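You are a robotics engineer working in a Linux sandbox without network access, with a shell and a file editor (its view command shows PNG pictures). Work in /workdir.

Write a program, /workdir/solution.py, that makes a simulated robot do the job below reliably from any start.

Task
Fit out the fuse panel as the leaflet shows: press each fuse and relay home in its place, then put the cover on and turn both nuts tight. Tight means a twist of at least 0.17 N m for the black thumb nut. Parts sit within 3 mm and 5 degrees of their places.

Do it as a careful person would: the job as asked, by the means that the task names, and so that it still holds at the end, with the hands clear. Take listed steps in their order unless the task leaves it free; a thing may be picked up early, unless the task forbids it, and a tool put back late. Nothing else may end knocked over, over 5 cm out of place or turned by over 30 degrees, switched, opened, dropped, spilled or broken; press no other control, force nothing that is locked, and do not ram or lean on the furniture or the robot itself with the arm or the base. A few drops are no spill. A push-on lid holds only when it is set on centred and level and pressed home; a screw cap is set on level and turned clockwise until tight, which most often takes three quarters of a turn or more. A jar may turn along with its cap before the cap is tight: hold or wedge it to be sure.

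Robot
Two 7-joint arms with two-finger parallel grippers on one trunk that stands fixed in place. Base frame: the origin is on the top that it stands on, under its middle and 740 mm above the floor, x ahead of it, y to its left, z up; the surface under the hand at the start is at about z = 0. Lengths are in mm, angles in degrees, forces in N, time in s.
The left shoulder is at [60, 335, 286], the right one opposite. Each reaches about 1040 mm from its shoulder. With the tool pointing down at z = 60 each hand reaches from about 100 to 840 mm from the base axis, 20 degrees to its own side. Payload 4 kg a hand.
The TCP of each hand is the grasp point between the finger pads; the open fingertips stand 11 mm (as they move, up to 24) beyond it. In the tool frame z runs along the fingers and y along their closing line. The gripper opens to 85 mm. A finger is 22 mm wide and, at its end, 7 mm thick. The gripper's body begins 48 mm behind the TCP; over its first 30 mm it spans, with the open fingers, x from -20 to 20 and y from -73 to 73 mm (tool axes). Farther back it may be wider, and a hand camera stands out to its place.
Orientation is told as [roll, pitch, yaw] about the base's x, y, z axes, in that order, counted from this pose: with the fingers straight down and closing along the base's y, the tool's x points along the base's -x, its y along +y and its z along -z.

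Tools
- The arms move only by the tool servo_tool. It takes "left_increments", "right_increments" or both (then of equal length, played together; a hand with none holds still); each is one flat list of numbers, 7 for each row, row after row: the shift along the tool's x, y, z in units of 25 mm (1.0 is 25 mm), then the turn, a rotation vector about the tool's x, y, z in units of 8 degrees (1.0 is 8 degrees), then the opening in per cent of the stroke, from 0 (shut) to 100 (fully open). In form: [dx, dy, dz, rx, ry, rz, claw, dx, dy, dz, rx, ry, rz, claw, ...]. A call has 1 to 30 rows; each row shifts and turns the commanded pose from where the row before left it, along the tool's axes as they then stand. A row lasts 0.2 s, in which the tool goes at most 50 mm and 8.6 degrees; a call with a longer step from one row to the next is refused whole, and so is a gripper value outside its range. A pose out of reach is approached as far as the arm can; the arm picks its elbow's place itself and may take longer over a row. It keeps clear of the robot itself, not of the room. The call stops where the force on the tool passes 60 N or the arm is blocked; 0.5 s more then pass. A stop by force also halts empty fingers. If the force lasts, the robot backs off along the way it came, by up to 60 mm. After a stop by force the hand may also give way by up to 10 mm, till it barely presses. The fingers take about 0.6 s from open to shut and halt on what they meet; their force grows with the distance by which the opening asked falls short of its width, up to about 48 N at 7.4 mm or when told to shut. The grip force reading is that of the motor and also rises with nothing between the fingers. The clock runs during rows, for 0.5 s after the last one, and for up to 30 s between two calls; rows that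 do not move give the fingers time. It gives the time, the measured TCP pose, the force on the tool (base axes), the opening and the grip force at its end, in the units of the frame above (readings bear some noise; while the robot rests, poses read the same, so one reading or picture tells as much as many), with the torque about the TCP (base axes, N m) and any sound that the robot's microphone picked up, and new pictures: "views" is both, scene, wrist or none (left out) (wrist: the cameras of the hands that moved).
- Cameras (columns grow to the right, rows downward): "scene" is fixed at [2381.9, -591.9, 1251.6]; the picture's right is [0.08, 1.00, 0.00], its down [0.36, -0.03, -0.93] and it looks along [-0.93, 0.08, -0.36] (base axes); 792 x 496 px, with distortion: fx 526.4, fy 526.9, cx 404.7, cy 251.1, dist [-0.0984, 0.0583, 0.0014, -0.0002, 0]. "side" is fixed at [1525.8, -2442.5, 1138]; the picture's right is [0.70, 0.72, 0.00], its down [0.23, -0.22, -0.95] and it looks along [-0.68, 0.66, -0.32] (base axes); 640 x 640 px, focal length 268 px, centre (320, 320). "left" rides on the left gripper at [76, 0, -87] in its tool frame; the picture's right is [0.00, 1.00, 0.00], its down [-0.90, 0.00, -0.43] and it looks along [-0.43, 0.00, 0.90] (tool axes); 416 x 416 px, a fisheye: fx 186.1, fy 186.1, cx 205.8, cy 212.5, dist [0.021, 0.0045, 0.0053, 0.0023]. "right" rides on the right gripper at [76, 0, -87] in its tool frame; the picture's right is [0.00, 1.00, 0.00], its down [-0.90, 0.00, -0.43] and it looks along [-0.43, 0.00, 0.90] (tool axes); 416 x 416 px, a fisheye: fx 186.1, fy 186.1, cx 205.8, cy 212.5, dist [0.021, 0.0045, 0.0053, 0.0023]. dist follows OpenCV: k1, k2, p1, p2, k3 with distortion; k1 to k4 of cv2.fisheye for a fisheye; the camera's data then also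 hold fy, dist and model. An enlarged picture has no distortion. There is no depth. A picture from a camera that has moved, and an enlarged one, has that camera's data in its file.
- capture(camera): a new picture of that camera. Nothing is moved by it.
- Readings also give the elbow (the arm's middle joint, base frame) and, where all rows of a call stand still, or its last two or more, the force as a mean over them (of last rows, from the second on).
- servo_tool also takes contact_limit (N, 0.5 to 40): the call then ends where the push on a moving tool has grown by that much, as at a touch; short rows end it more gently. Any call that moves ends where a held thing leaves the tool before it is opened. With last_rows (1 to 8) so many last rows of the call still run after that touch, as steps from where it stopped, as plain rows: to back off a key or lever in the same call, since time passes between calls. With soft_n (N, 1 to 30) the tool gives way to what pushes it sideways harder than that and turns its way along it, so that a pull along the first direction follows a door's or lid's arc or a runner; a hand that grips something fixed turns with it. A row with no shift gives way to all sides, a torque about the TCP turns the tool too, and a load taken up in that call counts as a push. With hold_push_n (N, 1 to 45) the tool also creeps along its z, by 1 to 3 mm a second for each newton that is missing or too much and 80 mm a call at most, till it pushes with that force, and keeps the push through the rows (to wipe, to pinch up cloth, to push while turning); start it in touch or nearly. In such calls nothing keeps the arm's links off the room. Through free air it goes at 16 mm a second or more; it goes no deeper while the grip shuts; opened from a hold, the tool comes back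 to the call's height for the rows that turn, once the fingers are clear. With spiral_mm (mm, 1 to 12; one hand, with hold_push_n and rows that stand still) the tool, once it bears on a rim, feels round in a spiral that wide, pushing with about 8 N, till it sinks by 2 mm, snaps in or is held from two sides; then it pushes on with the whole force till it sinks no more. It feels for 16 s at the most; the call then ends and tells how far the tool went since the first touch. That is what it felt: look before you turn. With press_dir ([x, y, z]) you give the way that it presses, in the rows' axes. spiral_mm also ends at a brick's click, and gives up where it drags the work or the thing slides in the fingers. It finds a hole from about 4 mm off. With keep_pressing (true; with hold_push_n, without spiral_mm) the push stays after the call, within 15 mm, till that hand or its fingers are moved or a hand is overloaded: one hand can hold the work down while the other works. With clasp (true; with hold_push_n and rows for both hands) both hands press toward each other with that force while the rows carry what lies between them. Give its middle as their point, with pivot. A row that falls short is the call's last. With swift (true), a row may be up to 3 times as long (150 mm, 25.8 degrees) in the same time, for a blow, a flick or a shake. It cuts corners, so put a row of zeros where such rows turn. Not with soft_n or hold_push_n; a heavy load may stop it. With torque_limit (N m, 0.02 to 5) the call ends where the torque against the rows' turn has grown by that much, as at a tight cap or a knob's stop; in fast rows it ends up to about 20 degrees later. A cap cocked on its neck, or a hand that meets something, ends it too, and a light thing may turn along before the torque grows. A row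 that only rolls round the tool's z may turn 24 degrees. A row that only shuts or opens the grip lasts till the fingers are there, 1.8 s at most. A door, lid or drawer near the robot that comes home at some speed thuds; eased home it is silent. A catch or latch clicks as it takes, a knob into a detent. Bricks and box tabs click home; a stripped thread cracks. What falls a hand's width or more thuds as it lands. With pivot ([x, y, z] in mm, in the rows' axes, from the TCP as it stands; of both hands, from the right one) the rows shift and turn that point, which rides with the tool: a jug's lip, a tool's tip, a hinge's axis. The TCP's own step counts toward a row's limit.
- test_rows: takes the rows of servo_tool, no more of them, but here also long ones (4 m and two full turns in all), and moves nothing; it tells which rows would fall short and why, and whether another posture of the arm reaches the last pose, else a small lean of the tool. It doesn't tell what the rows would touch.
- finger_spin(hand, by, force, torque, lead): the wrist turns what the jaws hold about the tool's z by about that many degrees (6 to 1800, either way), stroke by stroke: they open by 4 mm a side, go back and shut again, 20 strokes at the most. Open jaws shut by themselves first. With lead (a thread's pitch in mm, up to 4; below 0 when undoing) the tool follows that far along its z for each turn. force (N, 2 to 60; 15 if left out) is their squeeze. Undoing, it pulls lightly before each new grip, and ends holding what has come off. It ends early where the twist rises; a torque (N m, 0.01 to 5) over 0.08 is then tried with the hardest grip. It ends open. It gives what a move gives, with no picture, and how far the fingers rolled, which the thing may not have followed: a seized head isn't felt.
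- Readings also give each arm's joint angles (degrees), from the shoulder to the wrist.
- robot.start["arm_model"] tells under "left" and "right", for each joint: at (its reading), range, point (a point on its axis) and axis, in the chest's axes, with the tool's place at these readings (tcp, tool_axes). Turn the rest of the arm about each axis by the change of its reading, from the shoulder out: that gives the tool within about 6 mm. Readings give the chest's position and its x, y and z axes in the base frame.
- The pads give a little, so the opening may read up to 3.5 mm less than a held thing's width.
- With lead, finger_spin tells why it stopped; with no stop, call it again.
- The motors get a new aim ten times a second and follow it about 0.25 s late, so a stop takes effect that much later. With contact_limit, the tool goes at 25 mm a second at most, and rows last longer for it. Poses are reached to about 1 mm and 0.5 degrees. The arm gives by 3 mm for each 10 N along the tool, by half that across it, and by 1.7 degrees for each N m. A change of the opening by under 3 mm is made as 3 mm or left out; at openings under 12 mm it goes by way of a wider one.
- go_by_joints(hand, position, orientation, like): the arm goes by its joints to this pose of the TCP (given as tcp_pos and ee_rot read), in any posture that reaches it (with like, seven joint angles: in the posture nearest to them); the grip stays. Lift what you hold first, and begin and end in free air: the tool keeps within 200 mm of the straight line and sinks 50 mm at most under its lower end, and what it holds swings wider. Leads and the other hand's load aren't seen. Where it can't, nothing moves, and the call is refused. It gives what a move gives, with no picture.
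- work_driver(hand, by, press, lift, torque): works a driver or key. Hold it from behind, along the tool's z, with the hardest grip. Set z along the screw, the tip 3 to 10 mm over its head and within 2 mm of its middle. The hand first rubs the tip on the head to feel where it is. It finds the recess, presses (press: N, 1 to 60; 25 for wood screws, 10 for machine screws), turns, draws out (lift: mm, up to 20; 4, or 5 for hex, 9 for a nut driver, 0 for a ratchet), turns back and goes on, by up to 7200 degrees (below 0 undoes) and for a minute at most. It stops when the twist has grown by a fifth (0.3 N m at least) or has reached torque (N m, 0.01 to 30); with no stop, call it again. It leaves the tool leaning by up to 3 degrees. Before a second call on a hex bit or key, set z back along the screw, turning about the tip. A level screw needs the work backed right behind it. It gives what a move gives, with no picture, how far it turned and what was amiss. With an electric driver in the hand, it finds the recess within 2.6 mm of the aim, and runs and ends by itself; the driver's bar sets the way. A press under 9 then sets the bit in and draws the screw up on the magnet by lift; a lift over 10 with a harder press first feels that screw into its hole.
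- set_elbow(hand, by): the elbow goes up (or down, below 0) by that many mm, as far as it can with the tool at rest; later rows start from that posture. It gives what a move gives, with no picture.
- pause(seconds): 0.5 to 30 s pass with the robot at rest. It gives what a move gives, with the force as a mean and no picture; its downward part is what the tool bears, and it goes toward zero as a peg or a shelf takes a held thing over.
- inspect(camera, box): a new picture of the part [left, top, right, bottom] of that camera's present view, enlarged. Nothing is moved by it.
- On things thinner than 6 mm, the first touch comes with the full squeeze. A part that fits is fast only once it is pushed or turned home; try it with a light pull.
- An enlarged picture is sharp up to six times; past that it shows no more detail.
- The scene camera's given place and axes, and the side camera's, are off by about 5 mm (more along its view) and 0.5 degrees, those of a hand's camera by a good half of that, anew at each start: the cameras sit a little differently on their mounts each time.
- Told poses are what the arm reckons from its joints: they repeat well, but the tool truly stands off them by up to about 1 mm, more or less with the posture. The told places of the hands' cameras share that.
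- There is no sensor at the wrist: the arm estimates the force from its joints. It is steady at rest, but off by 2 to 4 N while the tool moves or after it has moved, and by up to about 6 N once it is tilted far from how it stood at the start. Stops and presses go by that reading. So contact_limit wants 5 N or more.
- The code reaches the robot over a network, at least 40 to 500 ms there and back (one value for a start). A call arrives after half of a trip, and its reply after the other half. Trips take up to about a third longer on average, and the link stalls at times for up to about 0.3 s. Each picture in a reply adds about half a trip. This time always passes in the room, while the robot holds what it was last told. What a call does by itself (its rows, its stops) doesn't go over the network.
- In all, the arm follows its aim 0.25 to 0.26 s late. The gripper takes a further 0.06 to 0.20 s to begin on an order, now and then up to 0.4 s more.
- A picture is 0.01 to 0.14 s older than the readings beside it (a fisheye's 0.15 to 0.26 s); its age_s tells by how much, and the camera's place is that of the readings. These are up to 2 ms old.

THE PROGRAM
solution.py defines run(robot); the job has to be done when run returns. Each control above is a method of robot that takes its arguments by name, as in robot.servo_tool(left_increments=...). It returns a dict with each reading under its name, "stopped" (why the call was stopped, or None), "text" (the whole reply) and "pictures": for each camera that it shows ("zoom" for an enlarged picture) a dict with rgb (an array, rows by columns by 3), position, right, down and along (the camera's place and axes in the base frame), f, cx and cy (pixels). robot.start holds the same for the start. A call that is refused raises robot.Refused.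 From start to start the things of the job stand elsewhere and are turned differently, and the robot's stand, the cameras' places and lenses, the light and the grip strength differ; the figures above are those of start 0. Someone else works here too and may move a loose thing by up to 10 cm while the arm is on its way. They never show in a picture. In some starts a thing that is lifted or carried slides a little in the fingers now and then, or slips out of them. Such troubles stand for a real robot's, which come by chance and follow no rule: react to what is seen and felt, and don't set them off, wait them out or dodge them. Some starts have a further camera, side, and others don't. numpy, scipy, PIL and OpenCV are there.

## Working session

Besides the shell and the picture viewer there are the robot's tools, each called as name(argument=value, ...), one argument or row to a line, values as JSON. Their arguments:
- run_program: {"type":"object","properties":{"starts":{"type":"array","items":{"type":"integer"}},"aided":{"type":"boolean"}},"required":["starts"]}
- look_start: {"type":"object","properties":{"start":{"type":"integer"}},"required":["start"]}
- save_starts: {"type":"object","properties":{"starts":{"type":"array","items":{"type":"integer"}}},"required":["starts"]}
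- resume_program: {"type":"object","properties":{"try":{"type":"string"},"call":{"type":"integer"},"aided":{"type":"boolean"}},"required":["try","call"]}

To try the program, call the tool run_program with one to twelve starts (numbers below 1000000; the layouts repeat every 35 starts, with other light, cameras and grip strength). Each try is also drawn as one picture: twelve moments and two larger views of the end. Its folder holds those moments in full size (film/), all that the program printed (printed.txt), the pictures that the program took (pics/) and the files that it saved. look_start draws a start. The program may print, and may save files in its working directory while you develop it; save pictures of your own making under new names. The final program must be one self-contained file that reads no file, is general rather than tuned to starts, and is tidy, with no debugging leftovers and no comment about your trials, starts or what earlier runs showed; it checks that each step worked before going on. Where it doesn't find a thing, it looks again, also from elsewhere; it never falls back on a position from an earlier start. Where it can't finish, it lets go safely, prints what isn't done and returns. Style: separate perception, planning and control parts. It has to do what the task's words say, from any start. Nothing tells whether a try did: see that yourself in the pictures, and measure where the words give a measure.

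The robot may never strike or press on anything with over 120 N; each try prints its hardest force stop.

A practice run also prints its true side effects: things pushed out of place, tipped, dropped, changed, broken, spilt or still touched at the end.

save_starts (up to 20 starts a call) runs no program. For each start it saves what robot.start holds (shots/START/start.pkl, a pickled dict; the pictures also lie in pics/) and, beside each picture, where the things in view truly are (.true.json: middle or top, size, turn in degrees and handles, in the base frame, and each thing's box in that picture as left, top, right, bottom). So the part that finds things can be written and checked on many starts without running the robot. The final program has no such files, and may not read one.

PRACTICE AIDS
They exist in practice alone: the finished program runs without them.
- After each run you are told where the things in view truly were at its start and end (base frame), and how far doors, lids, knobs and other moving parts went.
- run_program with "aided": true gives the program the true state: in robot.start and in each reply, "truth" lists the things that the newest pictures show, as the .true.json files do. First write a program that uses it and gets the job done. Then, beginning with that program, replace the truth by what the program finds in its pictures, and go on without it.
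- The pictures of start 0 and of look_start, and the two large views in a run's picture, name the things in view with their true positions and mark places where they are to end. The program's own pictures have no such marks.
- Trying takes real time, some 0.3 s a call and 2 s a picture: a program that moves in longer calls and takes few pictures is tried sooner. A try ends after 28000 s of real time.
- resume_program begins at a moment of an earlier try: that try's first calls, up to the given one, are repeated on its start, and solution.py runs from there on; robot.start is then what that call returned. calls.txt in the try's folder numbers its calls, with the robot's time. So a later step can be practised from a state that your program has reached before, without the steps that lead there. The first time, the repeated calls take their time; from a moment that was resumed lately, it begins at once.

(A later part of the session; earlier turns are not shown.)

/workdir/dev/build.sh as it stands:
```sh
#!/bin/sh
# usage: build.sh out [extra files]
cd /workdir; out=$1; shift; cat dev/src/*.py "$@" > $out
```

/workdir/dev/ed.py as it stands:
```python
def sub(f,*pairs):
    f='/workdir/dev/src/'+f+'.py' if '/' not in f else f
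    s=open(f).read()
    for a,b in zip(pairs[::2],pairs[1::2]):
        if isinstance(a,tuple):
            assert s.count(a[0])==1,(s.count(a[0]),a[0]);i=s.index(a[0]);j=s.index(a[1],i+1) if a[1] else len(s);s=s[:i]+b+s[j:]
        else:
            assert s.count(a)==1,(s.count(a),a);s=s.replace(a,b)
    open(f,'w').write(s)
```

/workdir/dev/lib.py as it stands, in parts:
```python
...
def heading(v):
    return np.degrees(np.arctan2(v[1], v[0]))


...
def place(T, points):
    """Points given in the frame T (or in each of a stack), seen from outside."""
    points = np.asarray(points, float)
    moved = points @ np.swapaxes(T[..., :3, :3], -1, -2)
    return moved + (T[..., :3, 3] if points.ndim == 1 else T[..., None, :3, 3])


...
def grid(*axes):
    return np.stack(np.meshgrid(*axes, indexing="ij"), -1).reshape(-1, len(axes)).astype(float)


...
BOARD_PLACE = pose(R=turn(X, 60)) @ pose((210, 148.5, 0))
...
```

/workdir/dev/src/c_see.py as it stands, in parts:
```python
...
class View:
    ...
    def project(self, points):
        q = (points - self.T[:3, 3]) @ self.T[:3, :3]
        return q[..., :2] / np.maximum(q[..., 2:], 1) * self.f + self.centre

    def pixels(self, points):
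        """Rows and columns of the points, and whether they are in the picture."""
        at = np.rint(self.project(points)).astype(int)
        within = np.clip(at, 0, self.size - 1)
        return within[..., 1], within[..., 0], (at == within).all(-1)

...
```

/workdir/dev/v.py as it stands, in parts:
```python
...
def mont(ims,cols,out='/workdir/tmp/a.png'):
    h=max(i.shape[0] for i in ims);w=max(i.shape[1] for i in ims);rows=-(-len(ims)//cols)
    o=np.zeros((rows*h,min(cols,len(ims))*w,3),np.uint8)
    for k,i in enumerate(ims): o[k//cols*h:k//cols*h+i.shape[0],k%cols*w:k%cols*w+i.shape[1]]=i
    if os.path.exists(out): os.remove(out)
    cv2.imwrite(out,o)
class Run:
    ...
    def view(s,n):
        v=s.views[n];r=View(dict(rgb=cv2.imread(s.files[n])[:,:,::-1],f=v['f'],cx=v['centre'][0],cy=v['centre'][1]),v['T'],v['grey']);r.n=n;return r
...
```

```bash
cd /workdir; sed -i 's/\btrials\b/nudges/g' dev/src/c_see.py; cat > tmp/e.py <<'E'
from ed import sub
sub('d_plan','''have room to let go; most room first."""''','''have room to let go; most room first, else its own heading."""''')
E
dev/py tmp/e.py; dev/build.sh dev/lib.py; dev/build.sh solution.py dev/dbg.py; cat > tmp/t45.py <<'E'
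from why import *
import glob
ims=[]
for d in sorted(glob.glob('/workdir/runs/04[69]_*'))[::3]:
    r=Run(d);e=[e for e in r.events if 'leaflet' in e][0]
    B=e['leaflet']@BOARD_PLACE
    P=place(B,grid(np.arange(-210,210,0.7),np.arange(148,-148,-0.7),[0])).reshape(600,-1,3).transpose(1,0,2)
    out=np.zeros(P.shape,np.uint8)
    for n in [v['n'] for v in r.views if v['radius']==150][:6][::-1]:
        v=r.view(n);uv=v.project(P).astype(np.float32);im=cv2.remap(cv2.imread(r.files[n]),uv[...,0],uv[...,1],cv2.INTER_LINEAR);m=v.pixels(P)[2];out[m]=im[m]
    ims.append(out[150:,300:])
mont(ims,4)
E
dev/py tmp/t45.py
```

```text
(no output)
```

View /workdir/tmp/a.png

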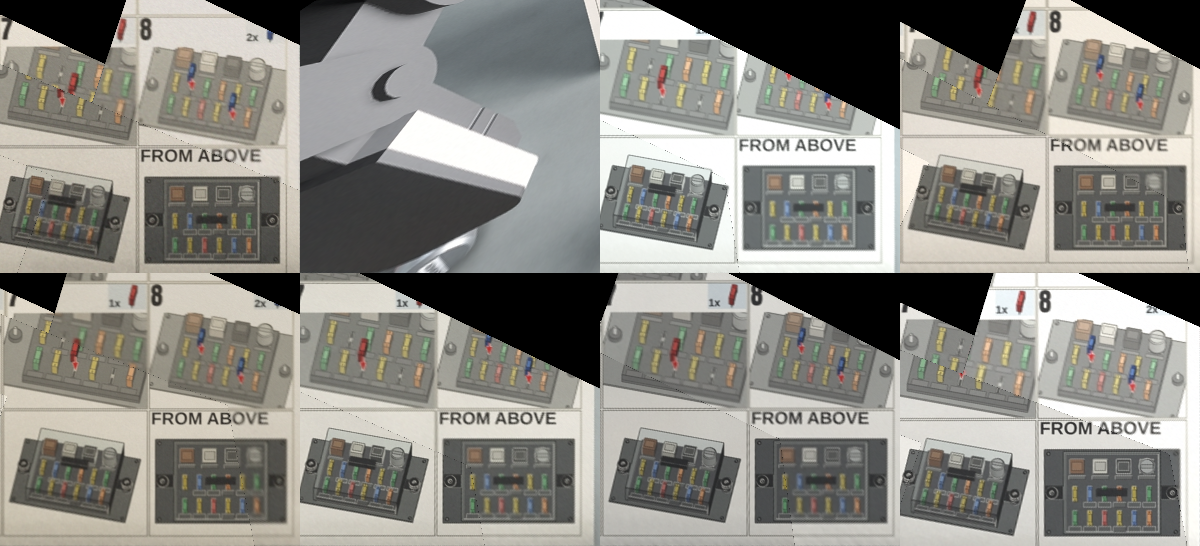

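run_program(
  starts=[178,180,185,164,165,182,184,186,187,188,157,158],
)

```text
start 178: the program ran to its end; ended at 3034 s after 1422 calls; force stops 0; side effects: none; picture: runs/051_start178/film.png
truly, at the start (base frame, mm): panel cover middle [881.0, -10.0, 34.0], turned 138.0 degrees; yellow blade fuse middle [491.0, -237.0, 4.0], turned -64.0 degrees; yellow blade fuse middle [529.0, 108.0, 4.0], turned -80.0 degrees; yellow blade fuse middle [235.0, 116.0, 4.0], turned -111.0 degrees; yellow blade fuse middle [440.0, 93.0, 4.0], turned -176.0 degrees; green blade fuse middle [149.0, -31.0, 4.0], turned 125.0 degrees; green blade fuse middle [300.0, -163.0, 4.0], turned 54.0 degrees; green blade fuse middle [153.0, -176.0, 4.0], turned 67.0 degrees; orange blade fuse middle [595.0, -237.0, 4.0], turned -174.0 degrees; orange blade fuse middle [435.0, -110.0, 7.0], turned -4.0 degrees; red blade fuse middle [508.0, -139.0, 5.0], turned -106.0 degrees; blue blade fuse middle [609.0, 88.0, 4.0], turned -33.0 degrees; brown relay middle [215.0, 55.0, 16.0], turned 127.0 degrees; white relay middle [338.0, -268.0, 14.0], turned -39.0 degrees; black relay middle [397.0, 169.0, 14.0], turned 96.0 degrees; flasher relay middle [267.0, 164.0, 15.0], turned -92.0 degrees
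truly, at the end (base frame, mm): panel cover middle [580.0, -38.0, 48.0], turned -180.0 degrees; yellow blade fuse middle [510.0, -40.0, 29.0], turned 180.0 degrees; yellow blade fuse middle [622.0, -40.0, 29.0], turned -180.0 degrees; yellow blade fuse middle [594.0, -86.0, 28.0], turned -180.0 degrees; yellow blade fuse middle [538.0, -86.0, 28.0], turned -180.0 degrees; green blade fuse middle [650.0, -40.0, 29.0], turned 180.0 degrees; green blade fuse middle [510.0, -86.0, 29.0], turned 180.0 degrees; green blade fuse middle [566.0, -40.0, 29.0], turned -180.0 degrees; orange blade fuse middle [650.0, -86.0, 28.0], turned 0.0 degrees; orange blade fuse middle [594.0, -40.0, 29.0], turned 180.0 degrees; red blade fuse middle [566.0, -86.0, 28.0], turned 0.0 degrees; blue blade fuse middle [538.0, -40.0, 29.0], turned -180.0 degrees; blue blade fuse middle [622.0, -86.0, 29.0], turned 0.0 degrees; brown relay middle [514.0, 12.0, 32.0], turned 0.0 degrees; white relay middle [558.0, 12.0, 32.0], turned 0.0 degrees; black relay middle [602.0, 12.0, 32.0], turned 0.0 degrees

start 180: the program ran to its end; ended at 2806 s after 1348 calls; force stops 0; side effects: none; picture: runs/051_start180/film.png
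truly, at the start (base frame, mm): panel cover middle [873.0, 52.0, 34.0], turned -73.0 degrees; yellow blade fuse middle [460.0, 43.0, 9.0], turned 90.0 degrees; yellow blade fuse middle [225.0, 139.0, 4.0], turned -58.0 degrees; yellow blade fuse middle [634.0, 94.0, 4.0], turned 176.0 degrees; yellow blade fuse middle [403.0, -241.0, 4.0], turned -23.0 degrees; green blade fuse middle [732.0, -170.0, 4.0], turned -84.0 degrees; green blade fuse middle [455.0, -105.0, 8.0], turned -178.0 degrees; green blade fuse middle [346.0, 106.0, 4.0], turned 102.0 degrees; orange blade fuse middle [665.0, -174.0, 4.0], turned -157.0 degrees; orange blade fuse middle [535.0, 84.0, 4.0], turned 99.0 degrees; red blade fuse middle [329.0, -230.0, 4.0], turned 132.0 degrees; blue blade fuse middle [224.0, -90.0, 6.0], turned 180.0 degrees; blue blade fuse middle [474.0, -235.0, 4.0], turned 22.0 degrees; brown relay middle [523.0, -158.0, 14.0], turned -175.0 degrees; white relay middle [221.0, -21.0, 16.0], turned 158.0 degrees; black relay middle [489.0, -304.0, 14.0], turned -92.0 degrees
truly, at the end (base frame, mm): panel cover middle [581.0, -38.0, 48.0], turned 180.0 degrees; yellow blade fuse middle [510.0, -40.0, 28.0], turned -180.0 degrees; yellow blade fuse middle [538.0, -86.0, 29.0], turned 180.0 degrees; yellow blade fuse middle [622.0, -40.0, 29.0], turned -180.0 degrees; yellow blade fuse middle [594.0, -86.0, 29.0], turned 180.0 degrees; green blade fuse middle [566.0, -40.0, 29.0], turned 180.0 degrees; green blade fuse middle [510.0, -86.0, 28.0], turned 180.0 degrees; green blade fuse middle [650.0, -40.0, 28.0], turned 0.0 degrees; orange blade fuse middle [650.0, -86.0, 29.0], turned -180.0 degrees; orange blade fuse middle [594.0, -40.0, 29.0], turned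 -180.0 degrees; red blade fuse middle [566.0, -86.0, 29.0], turned 180.0 degrees; blue blade fuse middle [622.0, -86.0, 28.0], turned 0.0 degrees; blue blade fuse middle [538.0, -40.0, 29.0], turned 180.0 degrees; brown relay middle [513.0, 12.0, 32.0], turned 0.0 degrees; white relay middle [557.0, 12.0, 32.0], turned 0.0 degrees; black relay middle [602.0, 12.0, 32.0], turned 0.0 degrees

start 185: the program ran to its end; ended at 2940 s after 1342 calls; force stops 0; side effects: none; picture: runs/051_start185/film.png
truly, at the start (base frame, mm): panel cover middle [860.0, -34.0, 34.0], turned 126.0 degrees; yellow blade fuse middle [438.0, 56.0, 4.0], turned -82.0 degrees; yellow blade fuse middle [262.0, -251.0, 4.0], turned 58.0 degrees; yellow blade fuse middle [508.0, -210.0, 4.0], turned -85.0 degrees; yellow blade fuse middle [510.0, 2.0, 7.0], turned 90.0 degrees; green blade fuse middle [340.0, 121.0, 4.0], turned 146.0 degrees; green blade fuse middle [443.0, -242.0, 4.0], turned 160.0 degrees; green blade fuse middle [423.0, -79.0, 20.0], turned 78.0 degrees; orange blade fuse middle [107.0, -120.0, 4.0], turned -29.0 degrees; orange blade fuse middle [555.0, 80.0, 4.0], turned 0.0 degrees; red blade fuse middle [333.0, -57.0, 4.0], turned -7.0 degrees; blue blade fuse middle [412.0, 116.0, 4.0], turned -63.0 degrees; blue blade fuse middle [385.0, -16.0, 7.0], turned 0.0 degrees; brown relay middle [104.0, -22.0, 14.0], turned 89.0 degrees; white relay middle [338.0, -318.0, 14.0], turned -100.0 degrees; black relay middle [416.0, -125.0, 18.0], turned 56.0 degrees
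truly, at the end (base frame, mm): panel cover middle [531.0, -88.0, 48.0], turned -180.0 degrees; yellow blade fuse middle [460.0, -90.0, 28.0], turned 180.0 degrees; yellow blade fuse middle [488.0, -136.0, 28.0], turned 180.0 degrees; yellow blade fuse middle [572.0, -90.0, 28.0], turned 180.0 degrees; yellow blade fuse middle [544.0, -136.0, 28.0], turned -180.0 degrees; green blade fuse middle [516.0, -90.0, 28.0], turned -180.0 degrees; green blade fuse middle [600.0, -90.0, 28.0], turned 180.0 degrees; green blade fuse middle [460.0, -136.0, 29.0], turned -180.0 degrees; orange blade fuse middle [600.0, -136.0, 28.0], turned 0.0 degrees; orange blade fuse middle [544.0, -90.0, 28.0], turned -180.0 degrees; red blade fuse middle [516.0, -136.0, 28.0], turned 0.0 degrees; blue blade fuse middle [488.0, -90.0, 28.0], turned -180.0 degrees; blue blade fuse middle [572.0, -136.0, 28.0], turned -180.0 degrees; brown relay middle [464.0, -38.0, 32.0], turned 0.0 degrees; white relay middle [508.0, -38.0, 32.0], turned 0.0 degrees; black relay middle [552.0, -38.0, 32.0], turned 0.0 degrees

start 164: the program ran to its end; ended at 3174 s after 1406 calls; force stops 0; side effects: none; picture: runs/051_start164/film.png
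truly, at the start (base frame, mm): panel cover middle [949.0, -6.0, 34.0], turned 29.0 degrees; yellow blade fuse middle [474.0, 7.0, 6.0], turned 90.0 degrees; yellow blade fuse middle [530.0, 7.0, 7.0], turned 90.0 degrees; yellow blade fuse middle [565.0, -256.0, 4.0], turned -94.0 degrees; yellow blade fuse middle [505.0, -236.0, 4.0], turned 16.0 degrees; green blade fuse middle [374.0, 63.0, 4.0], turned 100.0 degrees; green blade fuse middle [611.0, 68.0, 4.0], turned -149.0 degrees; green blade fuse middle [538.0, 116.0, 4.0], turned -138.0 degrees; orange blade fuse middle [274.0, -331.0, 4.0], turned -165.0 degrees; orange blade fuse middle [445.0, -69.0, 7.0], turned -180.0 degrees; red blade fuse middle [290.0, 136.0, 4.0], turned -7.0 degrees; blue blade fuse middle [471.0, -316.0, 4.0], turned -97.0 degrees; blue blade fuse middle [191.0, 39.0, 4.0], turned 96.0 degrees; brown relay middle [555.0, -185.0, 16.0], turned -97.0 degrees; white relay middle [356.0, 128.0, 14.0], turned -134.0 degrees; black relay middle [286.0, -226.0, 14.0], turned 13.0 degrees
truly, at the end (base frame, mm): panel cover middle [580.0, -87.0, 48.0], turned 180.0 degrees; yellow blade fuse middle [510.0, -90.0, 29.0], turned -180.0 degrees; yellow blade fuse middle [622.0, -90.0, 28.0], turned -180.0 degrees; yellow blade fuse middle [594.0, -136.0, 28.0], turned 180.0 degrees; yellow blade fuse middle [538.0, -136.0, 29.0], turned 0.0 degrees; green blade fuse middle [510.0, -136.0, 28.0], turned 180.0 degrees; green blade fuse middle [566.0, -90.0, 28.0], turned -180.0 degrees; green blade fuse middle [650.0, -90.0, 29.0], turned -180.0 degrees; orange blade fuse middle [650.0, -136.0, 28.0], turned -180.0 degrees; orange blade fuse middle [594.0, -90.0, 28.0], turned -180.0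 degrees; red blade fuse middle [566.0, -136.0, 28.0], turned -180.0 degrees; blue blade fuse middle [622.0, -136.0, 28.0], turned -180.0 degrees; blue blade fuse middle [538.0, -90.0, 28.0], turned -180.0 degrees; brown relay middle [514.0, -38.0, 32.0], turned 0.0 degrees; white relay middle [557.0, -38.0, 32.0], turned 0.0 degrees; black relay middle [601.0, -37.0, 33.0], turned 0.0 degrees

start 165: the program ran to its end; ended at 3288 s after 1412 calls; force stops 0; side effects: none; picture: runs/051_start165/film.png
truly, at the start (base frame, mm): panel cover middle [872.0, -107.0, 34.0], turned -87.0 degrees; yellow blade fuse middle [500.0, -172.0, 4.0], turned -170.0 degrees; yellow blade fuse middle [99.0, -180.0, 4.0], turned 97.0 degrees; yellow blade fuse middle [452.0, 63.0, 4.0], turned -90.0 degrees; green blade fuse middle [373.0, 29.0, 8.0], turned 56.0 degrees; green blade fuse middle [80.0, 60.0, 4.0], turned 149.0 degrees; green blade fuse middle [342.0, 107.0, 4.0], turned -18.0 degrees; orange blade fuse middle [337.0, -254.0, 4.0], turned -137.0 degrees; orange blade fuse middle [321.0, -195.0, 4.0], turned -27.0 degrees; red blade fuse middle [249.0, 114.0, 4.0], turned 128.0 degrees; blue blade fuse middle [129.0, -23.0, 7.0], turned 180.0 degrees; blue blade fuse middle [399.0, -206.0, 4.0], turned 119.0 degrees; brown relay middle [180.0, 156.0, 14.0], turned 123.0 degrees; white relay middle [432.0, 118.0, 14.0], turned -21.0 degrees; black relay middle [531.0, 54.0, 17.0], turned 90.0 degrees; flasher relay middle [338.0, -50.0, 15.0], turned 178.0 degrees
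truly, at the end (base frame, mm): panel cover middle [480.0, -38.0, 48.0], turned 180.0 degrees; yellow blade fuse middle [522.0, -40.0, 29.0], turned -180.0 degrees; yellow blade fuse middle [410.0, -40.0, 29.0], turned 180.0 degrees; yellow blade fuse middle [438.0, -86.0, 28.0], turned -180.0 degrees; yellow blade fuse middle [494.0, -86.0, 28.0], turned -180.0 degrees; green blade fuse middle [466.0, -40.0, 29.0], turned -180.0 degrees; green blade fuse middle [550.0, -40.0, 28.0], turned 180.0 degrees; green blade fuse middle [410.0, -86.0, 28.0], turned 0.0 degrees; orange blade fuse middle [550.0, -86.0, 28.0], turned 0.0 degrees; orange blade fuse middle [494.0, -40.0, 29.0], turned 180.0 degrees; red blade fuse middle [466.0, -86.0, 28.0], turned -180.0 degrees; blue blade fuse middle [522.0, -86.0, 29.0], turned 180.0 degrees; blue blade fuse middle [438.0, -40.0, 29.0], turned 180.0 degrees; brown relay middle [414.0, 12.0, 32.0], turned 0.0 degrees; white relay middle [457.0, 12.0, 32.0], turned 0.0 degrees; black relay middle [502.0, 12.0, 32.0], turned 0.0 degrees

start 182: the program ran to its end; ended at 4294 s after 2376 calls; force stops 0; side effects: none; picture: runs/051_start182/film.png
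truly, at the start (base frame, mm): panel cover middle [816.0, -237.0, 34.0], turned 22.0 degrees; yellow blade fuse middle [368.0, -187.0, 4.0], turned -89.0 degrees; yellow blade fuse middle [161.0, -171.0, 4.0], turned 26.0 degrees; yellow blade fuse middle [165.0, -30.0, 5.0], turned -172.0 degrees; yellow blade fuse middle [337.0, 20.0, 4.0], turned 163.0 degrees; green blade fuse middle [323.0, 81.0, 4.0], turned -11.0 degrees; green blade fuse middle [406.0, -168.0, 9.0], turned -90.0 degrees; green blade fuse middle [394.0, 30.0, 4.0], turned 81.0 degrees; orange blade fuse middle [419.0, -49.0, 8.0], turned -51.0 degrees; orange blade fuse middle [356.0, -274.0, 4.0], turned 126.0 degrees; red blade fuse middle [221.0, 67.0, 4.0], turned -162.0 degrees; blue blade fuse middle [452.0, -263.0, 4.0], turned -111.0 degrees; blue blade fuse middle [641.0, -21.0, 8.0], turned -60.0 degrees; brown relay middle [480.0, 44.0, 14.0], turned 37.0 degrees; white relay middle [476.0, -193.0, 14.0], turned 32.0 degrees; black relay middle [302.0, -57.0, 14.0], turned -45.0 degrees
truly, at the end (base frame, mm): panel cover middle [530.0, -87.0, 48.0], turned -180.0 degrees; yellow blade fuse middle [488.0, -136.0, 29.0], turned 180.0 degrees; yellow blade fuse middle [460.0, -90.0, 28.0], turned -180.0 degrees; yellow blade fuse middle [572.0, -90.0, 28.0], turned 0.0 degrees; yellow blade fuse middle [544.0, -136.0, 29.0], turned 180.0 degrees; green blade fuse middle [600.0, -90.0, 29.0], turned -180.0 degrees; green blade fuse middle [516.0, -90.0, 29.0], turned 0.0 degrees; green blade fuse middle [460.0, -136.0, 29.0], turned -180.0 degrees; orange blade fuse middle [544.0, -90.0, 28.0], turned -180.0 degrees; orange blade fuse middle [600.0, -136.0, 28.0], turned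 0.0 degrees; red blade fuse middle [516.0, -136.0, 28.0], turned -180.0 degrees; blue blade fuse middle [572.0, -136.0, 29.0], turned 180.0 degrees; blue blade fuse middle [488.0, -90.0, 29.0], turned -180.0 degrees; brown relay middle [464.0, -38.0, 32.0], turned 0.0 degrees; white relay middle [507.0, -38.0, 32.0], turned 0.0 degrees; black relay middle [552.0, -38.0, 32.0], turned 0.0 degrees
              ^^^^^^^^^^^^^^^^^^^^^^^^^^^^^^^^^^^^
SystemExit: too many surveys

start 184: the program ran to its end; ended at 5641 s after 2697 calls; force stops 0; side effects: none; picture: runs/051_start184/film.png
truly, at the start (base frame, mm): panel cover middle [862.0, 69.0, 34.0], turned 150.0 degrees; yellow blade fuse middle [312.0, -283.0, 4.0], turned -9.0 degrees; yellow blade fuse middle [172.0, -294.0, 4.0], turned 120.0 degrees; yellow blade fuse middle [503.0, 52.0, 4.0], turned -1.0 degrees; yellow blade fuse middle [163.0, -181.0, 4.0], turned -125.0 degrees; green blade fuse middle [394.0, 64.0, 4.0], turned -25.0 degrees; green blade fuse middle [202.0, -54.0, 4.0], turned -130.0 degrees; green blade fuse middle [126.0, 53.0, 4.0], turned -132.0 degrees; orange blade fuse middle [112.0, -118.0, 4.0], turned 11.0 degrees; orange blade fuse middle [574.0, -278.0, 4.0], turned -152.0 degrees; red blade fuse middle [489.0, -256.0, 4.0], turned 75.0 degrees; blue blade fuse middle [278.0, -302.0, 4.0], turned -143.0 degrees; blue blade fuse middle [392.0, -25.0, 7.0], turned 180.0 degrees; brown relay middle [238.0, 25.0, 14.0], turned 137.0 degrees; white relay middle [407.0, -235.0, 14.0], turned -82.0 degrees; black relay middle [570.0, 50.0, 14.0], turned -139.0 degrees
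truly, at the end (base frame, mm): panel cover middle [862.0, 69.0, 34.0], turned 150.0 degrees; yellow blade fuse middle [544.0, -136.0, 29.0], turned -180.0 degrees; yellow blade fuse middle [488.0, -136.0, 29.0], turned -180.0 degrees; yellow blade fuse middle [572.0, -90.0, 28.0], turned 180.0 degrees; yellow blade fuse middle [460.0, -90.0, 28.0], turned -180.0 degrees; green blade fuse middle [516.0, -90.0, 29.0], turned -180.0 degrees; green blade fuse middle [600.0, -90.0, 28.0], turned 0.0 degrees; green blade fuse middle [460.0, -136.0, 28.0], turned -180.0 degrees; orange blade fuse middle [544.0, -90.0, 29.0], turned 180.0 degrees; orange blade fuse middle [600.0, -136.0, 29.0], turned -180.0 degrees; red blade fuse middle [360.0, -214.0, 4.0], turned 90.0 degrees; blue blade fuse middle [572.0, -136.0, 28.0], turned -180.0 degrees; blue blade fuse middle [488.0, -90.0, 28.0], turned 0.0 degrees; brown relay middle [464.0, -38.0, 32.0], turned 0.0 degrees; white relay middle [507.0, -38.0, 32.0], turned 0.0 degrees; black relay middle [552.0, -38.0, 32.0], turned 0.0 degrees

start 186: the program ran to its end; ended at 2925 s after 1361 calls; force stops 0; side effects: none; picture: runs/051_start186/film.png
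truly, at the start (base frame, mm): panel cover middle [922.0, 7.0, 34.0], turned 91.0 degrees; yellow blade fuse middle [201.0, 101.0, 4.0], turned -52.0 degrees; yellow blade fuse middle [436.0, -225.0, 4.0], turned -167.0 degrees; yellow blade fuse middle [148.0, -68.0, 4.0], turned 142.0 degrees; yellow blade fuse middle [551.0, 98.0, 4.0], turned -169.0 degrees; green blade fuse middle [658.0, -241.0, 4.0], turned 102.0 degrees; green blade fuse middle [348.0, 72.0, 4.0], turned -157.0 degrees; green blade fuse middle [415.0, -59.0, 6.0], turned 85.0 degrees; orange blade fuse middle [160.0, -143.0, 4.0], turned -104.0 degrees; orange blade fuse middle [299.0, -57.0, 4.0], turned -27.0 degrees; red blade fuse middle [477.0, 72.0, 4.0], turned 122.0 degrees; blue blade fuse middle [229.0, 53.0, 4.0], turned 90.0 degrees; blue blade fuse middle [264.0, -209.0, 4.0], turned -179.0 degrees; brown relay middle [364.0, -286.0, 14.0], turned 156.0 degrees; white relay middle [226.0, -102.0, 17.0], turned -180.0 degrees; black relay middle [461.0, 13.0, 14.0], turned -107.0 degrees
truly, at the end (base frame, mm): panel cover middle [581.0, -88.0, 48.0], turned 180.0 degrees; yellow blade fuse middle [622.0, -90.0, 29.0], turned -180.0 degrees; yellow blade fuse middle [510.0, -90.0, 29.0], turned 0.0 degrees; yellow blade fuse middle [538.0, -136.0, 29.0], turned -180.0 degrees; yellow blade fuse middle [594.0, -136.0, 29.0], turned -180.0 degrees; green blade fuse middle [650.0, -90.0, 29.0], turned -180.0 degrees; green blade fuse middle [510.0, -136.0, 28.0], turned 180.0 degrees; green blade fuse middle [566.0, -90.0, 28.0], turned -180.0 degrees; orange blade fuse middle [594.0, -90.0, 29.0], turned -180.0 degrees; orange blade fuse middle [650.0, -136.0, 28.0],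 turned -180.0 degrees; red blade fuse middle [566.0, -136.0, 28.0], turned 0.0 degrees; blue blade fuse middle [622.0, -136.0, 28.0], turned -180.0 degrees; blue blade fuse middle [538.0, -90.0, 28.0], turned -180.0 degrees; brown relay middle [514.0, -38.0, 32.0], turned 0.0 degrees; white relay middle [558.0, -38.0, 32.0], turned 0.0 degrees; black relay middle [602.0, -38.0, 32.0], turned 0.0 degrees

start 187: the program ran to its end; ended at 100 s after 62 calls; force stops 0; side effects: none; picture: runs/051_start187/film.png
truly, at the start (base frame, mm): panel cover middle [930.0, -132.0, 34.0], turned 83.0 degrees; yellow blade fuse middle [414.0, -334.0, 4.0], turned -149.0 degrees; yellow blade fuse middle [200.0, -234.0, 4.0], turned -26.0 degrees; yellow blade fuse middle [505.0, 52.0, 4.0], turned -17.0 degrees; yellow blade fuse middle [476.0, -232.0, 4.0], turned -50.0 degrees; green blade fuse middle [168.0, -33.0, 4.0], turned 8.0 degrees; green blade fuse middle [598.0, -254.0, 4.0], turned 69.0 degrees; green blade fuse middle [349.0, -216.0, 4.0], turned 167.0 degrees; orange blade fuse middle [220.0, 73.0, 4.0], turned -18.0 degrees; orange blade fuse middle [439.0, -102.0, 7.0], turned 0.0 degrees; red blade fuse middle [359.0, 55.0, 4.0], turned 124.0 degrees; blue blade fuse middle [746.0, 10.0, 4.0], turned 96.0 degrees; blue blade fuse middle [186.0, -103.0, 4.0], turned 28.0 degrees; brown relay middle [583.0, 52.0, 14.0], turned 61.0 degrees; white relay middle [428.0, 83.0, 14.0], turned -4.0 degrees; black relay middle [537.0, -262.0, 14.0], turned -72.0 degrees
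truly, at the end (base frame, mm): panel cover middle [930.0, -132.0, 34.0], turned 83.0 degrees; yellow blade fuse middle [414.0, -334.0, 4.0], turned -149.0 degrees; yellow blade fuse middle [200.0, -234.0, 4.0], turned -26.0 degrees; yellow blade fuse middle [505.0, 52.0, 4.0], turned -17.0 degrees; yellow blade fuse middle [476.0, -232.0, 4.0], turned -50.0 degrees; green blade fuse middle [168.0, -33.0, 4.0], turned 8.0 degrees; green blade fuse middle [598.0, -254.0, 4.0], turned 69.0 degrees; green blade fuse middle [349.0, -216.0, 4.0], turned 167.0 degrees; orange blade fuse middle [220.0, 73.0, 4.0], turned -18.0 degrees; orange blade fuse middle [439.0, -102.0, 7.0], turned 0.0 degrees; red blade fuse middle [359.0, 55.0, 4.0], turned 124.0 degrees; blue blade fuse middle [746.0, 10.0, 4.0], turned 96.0 degrees; blue blade fuse middle [186.0, -103.0, 4.0], turned 28.0 degrees; brown relay middle [583.0, 52.0, 14.0], turned 61.0 degrees; white relay middle [428.0, 83.0, 14.0], turned -4.0 degrees; black relay middle [537.0, -262.0, 14.0], turned -72.0 degrees

start 188: the program ran to its end; ended at 3288 s after 1320 calls; force stops 0; side effects: none; picture: runs/051_start188/film.png
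truly, at the start (base frame, mm): panel cover middle [920.0, -34.0, 34.0], turned 11.0 degrees; yellow blade fuse middle [320.0, -172.0, 4.0], turned 75.0 degrees; yellow blade fuse middle [339.0, 107.0, 4.0], turned 55.0 degrees; yellow blade fuse middle [264.0, 87.0, 4.0], turned -44.0 degrees; yellow blade fuse middle [261.0, -159.0, 4.0], turned 43.0 degrees; green blade fuse middle [490.0, -208.0, 4.0], turned -40.0 degrees; green blade fuse middle [578.0, 56.0, 4.0], turned 90.0 degrees; green blade fuse middle [158.0, 106.0, 4.0], turned -161.0 degrees; orange blade fuse middle [218.0, -78.0, 6.0], turned -180.0 degrees; orange blade fuse middle [616.0, -236.0, 4.0], turned 151.0 degrees; red blade fuse middle [455.0, 106.0, 4.0], turned -112.0 degrees; blue blade fuse middle [229.0, -7.0, 4.0], turned 36.0 degrees; blue blade fuse middle [483.0, -128.0, 7.0], turned -90.0 degrees; brown relay middle [244.0, -216.0, 14.0], turned 85.0 degrees; white relay middle [442.0, -62.0, 15.0], turned 0.0 degrees; black relay middle [543.0, 133.0, 14.0], turned -123.0 degrees
truly, at the end (base frame, mm): panel cover middle [581.0, -38.0, 48.0], turned 180.0 degrees; yellow blade fuse middle [538.0, -86.0, 29.0], turned 180.0 degrees; yellow blade fuse middle [510.0, -40.0, 29.0], turned -180.0 degrees; yellow blade fuse middle [622.0, -40.0, 28.0], turned -180.0 degrees; yellow blade fuse middle [594.0, -86.0, 28.0], turned -180.0 degrees; green blade fuse middle [650.0, -40.0, 29.0], turned 180.0 degrees; green blade fuse middle [510.0, -86.0, 28.0], turned -180.0 degrees; green blade fuse middle [566.0, -40.0, 29.0], turned 180.0 degrees; orange blade fuse middle [594.0, -40.0, 28.0], turned -180.0 degrees; orange blade fuse middle [650.0, -86.0, 28.0], turned 180.0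 degrees; red blade fuse middle [566.0, -86.0, 28.0], turned -180.0 degrees; blue blade fuse middle [622.0, -86.0, 29.0], turned 0.0 degrees; blue blade fuse middle [538.0, -40.0, 29.0], turned 180.0 degrees; brown relay middle [514.0, 12.0, 32.0], turned 0.0 degrees; white relay middle [558.0, 12.0, 32.0], turned 0.0 degrees; black relay middle [602.0, 12.0, 32.0], turned 0.0 degrees

start 157: the program ran to its end; ended at 96 s after 62 calls; force stops 0; side effects: none; picture: runs/051_start157/film.png
truly, at the start (base frame, mm): panel cover middle [899.0, -96.0, 34.0], turned -141.0 degrees; yellow blade fuse middle [358.0, -231.0, 4.0], turned 175.0 degrees; yellow blade fuse middle [197.0, 87.0, 4.0], turned 34.0 degrees; yellow blade fuse middle [81.0, -60.0, 4.0], turned 62.0 degrees; yellow blade fuse middle [160.0, 169.0, 4.0], turned -68.0 degrees; green blade fuse middle [57.0, -120.0, 4.0], turned 124.0 degrees; green blade fuse middle [237.0, -6.0, 4.0], turned 145.0 degrees; green blade fuse middle [351.0, 64.0, 4.0], turned -168.0 degrees; orange blade fuse middle [278.0, -227.0, 4.0], turned 158.0 degrees; orange blade fuse middle [265.0, -166.0, 4.0], turned 135.0 degrees; red blade fuse middle [502.0, -207.0, 4.0], turned 118.0 degrees; blue blade fuse middle [409.0, -132.0, 7.0], turned -90.0 degrees; blue blade fuse middle [289.0, 77.0, 4.0], turned -118.0 degrees; brown relay middle [439.0, 57.0, 16.0], turned 90.0 degrees; white relay middle [384.0, 141.0, 14.0], turned -9.0 degrees; black relay middle [93.0, 98.0, 14.0], turned 105.0 degrees
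truly, at the end (base frame, mm): panel cover middle [899.0, -96.0, 34.0], turned -141.0 degrees; yellow blade fuse middle [358.0, -231.0, 4.0], turned 175.0 degrees; yellow blade fuse middle [197.0, 87.0, 4.0], turned 34.0 degrees; yellow blade fuse middle [81.0, -60.0, 4.0], turned 62.0 degrees; yellow blade fuse middle [160.0, 169.0, 4.0], turned -68.0 degrees; green blade fuse middle [57.0, -120.0, 4.0], turned 124.0 degrees; green blade fuse middle [237.0, -6.0, 4.0], turned 145.0 degrees; green blade fuse middle [351.0, 64.0, 4.0], turned -168.0 degrees; orange blade fuse middle [278.0, -227.0, 4.0], turned 158.0 degrees; orange blade fuse middle [265.0, -166.0, 4.0], turned 135.0 degrees; red blade fuse middle [502.0, -207.0, 4.0], turned 118.0 degrees; blue blade fuse middle [409.0, -132.0, 7.0], turned -90.0 degrees; blue blade fuse middle [289.0, 77.0, 4.0], turned -118.0 degrees; brown relay middle [439.0, 57.0, 16.0], turned 90.0 degrees; white relay middle [384.0, 141.0, 14.0], turned -9.0 degrees; black relay middle [93.0, 98.0, 14.0], turned 105.0 degrees

start 158: the program ran to its end; ended at 3102 s after 1513 calls; force stops 0; side effects: none; picture: runs/051_start158/film.png
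truly, at the start (base frame, mm): panel cover middle [947.0, 18.0, 34.0], turned -23.0 degrees; yellow blade fuse middle [189.0, 93.0, 4.0], turned 157.0 degrees; yellow blade fuse middle [464.0, 153.0, 4.0], turned 103.0 degrees; yellow blade fuse middle [193.0, 15.0, 4.0], turned -43.0 degrees; yellow blade fuse middle [435.0, -33.0, 7.0], turned 0.0 degrees; green blade fuse middle [372.0, -8.0, 4.0], turned -2.0 degrees; green blade fuse middle [322.0, -158.0, 4.0], turned 17.0 degrees; green blade fuse middle [349.0, 105.0, 4.0], turned -138.0 degrees; orange blade fuse middle [571.0, 55.0, 7.0], turned 90.0 degrees; orange blade fuse middle [530.0, -130.0, 7.0], turned -90.0 degrees; red blade fuse middle [546.0, 120.0, 4.0], turned -59.0 degrees; blue blade fuse middle [148.0, -160.0, 4.0], turned -137.0 degrees; blue blade fuse middle [186.0, -97.0, 4.0], turned 38.0 degrees; brown relay middle [447.0, -205.0, 14.0], turned -101.0 degrees; white relay middle [331.0, -243.0, 14.0], turned 167.0 degrees; black relay middle [497.0, 58.0, 16.0], turned 90.0 degrees
truly, at the end (base frame, mm): panel cover middle [581.0, -38.0, 48.0], turned 0.0 degrees; yellow blade fuse middle [622.0, -40.0, 29.0], turned -180.0 degrees; yellow blade fuse middle [594.0, -86.0, 29.0], turned -180.0 degrees; yellow blade fuse middle [510.0, -40.0, 29.0], turned -180.0 degrees; yellow blade fuse middle [538.0, -86.0, 29.0], turned 180.0 degrees; green blade fuse middle [566.0, -40.0, 29.0], turned -180.0 degrees; green blade fuse middle [650.0, -40.0, 28.0], turned 180.0 degrees; green blade fuse middle [510.0, -86.0, 28.0], turned -180.0 degrees; orange blade fuse middle [594.0, -40.0, 29.0], turned -180.0 degrees; orange blade fuse middle [650.0, -86.0, 29.0], turned -180.0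 degrees; red blade fuse middle [566.0, -86.0, 29.0], turned -180.0 degrees; blue blade fuse middle [538.0, -40.0, 29.0], turned -180.0 degrees; blue blade fuse middle [622.0, -86.0, 28.0], turned -180.0 degrees; brown relay middle [513.0, 12.0, 32.0], turned 0.0 degrees; white relay middle [558.0, 12.0, 32.0], turned 0.0 degrees; black relay middle [602.0, 12.0, 32.0], turned 0.0 degrees
```

```bash
cd /workdir; python dev/s.py 051 '*' 420
```

```text
051_start157 [96s c62] S
   [82s c52|prep] no free way for the left arm.l!!!!!!!!!!!
   [96s c62|prep] Not done: 1 x brown relay, 1 x white relay, 1 x black relay, 1 x flasher relay, 4 x yellow fuse, 3 x green fus
051_start158 [3102s c1509] S...lp.dp...d..drp.@p.rr.d.d..
   [1907s c1049|blue fuse] the left jaws shut to 0.0 mm on the blue fuse.lr..ld..d
   [3102s c1509|thumb nut] The panel is fitted out, covered and screwed tight.
051_start164 [3174s c1402] S...@.rp..d..dp.r...r....r.ld.d.@
   [3174s c1402|thumb nut] The panel is fitted out, covered and screwed tight.
051_start165 [3288s c1409] S.@.
   [402s c179|white relay] the white relay is no longer where it was.l..p..g...d.dr...rr...d.ld@..d@
   [3288s c1409|thumb nut] The panel is fitted out, covered and screwed tight.
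051_start178 [3034s c1418] S...
   [434s c224|black relay] the left jaws shut to 0.0 mm on the black relay.l.rp.......r.d
   [1393s c736|orange fuse] the orange fuse slipped from the right hand.l.drr...gld.ld..@
   [3034s c1418|thumb nut] The panel is fitted out, covered and screwed tight.
051_start180 [2806s c1343] S.l.r@..@@p.........dr@.r.rr..ld.d.@
   [2806s c1343|thumb nut] The panel is fitted out, covered and screwed tight.
051_start182 [4292s c2367] S....drrp..
   [859s c429|yellow fuse] the right jaws shut to 0.0 mm on the yellow fuse.l.g.d....d...d..ld.@
   [2450s c1249|thumb nut] the jaws found no thumb nut on the stud.l!l.@!l!l!l!l!l!.l!llllSlllSlllS
   [3440s c1797|thumb nut] no thumb nut is to be seen.llllSlllSlllS!llllSgllrrrr
   [4160s c2296|thumb nut] the right arm fell short by 37 mm and 63 degrees.lrrrg
   [4184s c2308|thumb nut] the fingers cannot ge
051_start184 [5641s c2687] S.rrrr@..p.rrp..p.d.<1213s c578 thud>
   [1213s c578|yellow fuse] the yellow fuse slipped from the left hand.S.
   [1440s c700|green fuse] the green fuse is no longer where it was.l.d...dr.ddddd
   [2309s c1131|red fuse] no good hold on the red fuse.lddddd!lddddd!lddddd!lddddd!lddddd!.lr.drr.ddddd!lddddd!lddddd!lddddd!lddddd!lddddd!l
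   [5641s c2687|red fuse] Not done: 1 x red fuse, 1 x cover, 2 x thumb nut
051_start185 [2940s c1341] S....p.r.@..d......d..d.ld..l
   [2940s c1341|thumb nut] The panel is fitted out, covered and screwed tight.
051_start186 [2925s c1357] S.p..r.p.rr.@...dr.d.......ld.@.d@
   [2925s c1357|thumb nut] The panel is fitted out, covered and screwed tight.
051_start187 [100s c62] S
   [85s c52|prep] no free way for the left arm.l!!!!!!!!!!!
   [100s c62|prep] Not done: 1 x brown relay, 1 x white relay, 1 x black relay, 1 x flasher relay, 4 x yellow fuse, 3 x green fus
051_start188 [3287s c1314] S.r..rr.p..r.r....l...r.d..ld..
   [3287s c1314|thumb nut] The panel is fitted out, covered and screwed tight.
```

```bash
cd /workdir; ls runs | grep 051; mkdir -p keep; for s in 157 187 182 184; do cp -r runs/051_start$s keep/ 2>/dev/null; ls keep/051_start$s; done; wc -l dev/src/*
```

```text
051_start157
051_start158
051_start164
051_start165
051_start178
051_start180
051_start182
051_start184
051_start185
051_start186
051_start187
051_start188
calls.txt
events.pkl
film
film.png
log.txt
pics
printed.txt
solution.py
views.pkl
calls.txt
events.pkl
film
film.png
log.txt
pics
printed.txt
solution.py
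views.pkl
calls.txt
events.pkl
film
film.png
log.txt
pics
printed.txt
solution.py
views.pkl
calls.txt
events.pkl
film
film.png
log.txt
pics
printed.txt
solution.py
views.pkl
  171 dev/src/a_head.py
  273 dev/src/b_models.py
  336 dev/src/c_see.py
  415 dev/src/d_plan.py
  212 dev/src/e_arm.py
  548 dev/src/f_job.py
 1955 total
```

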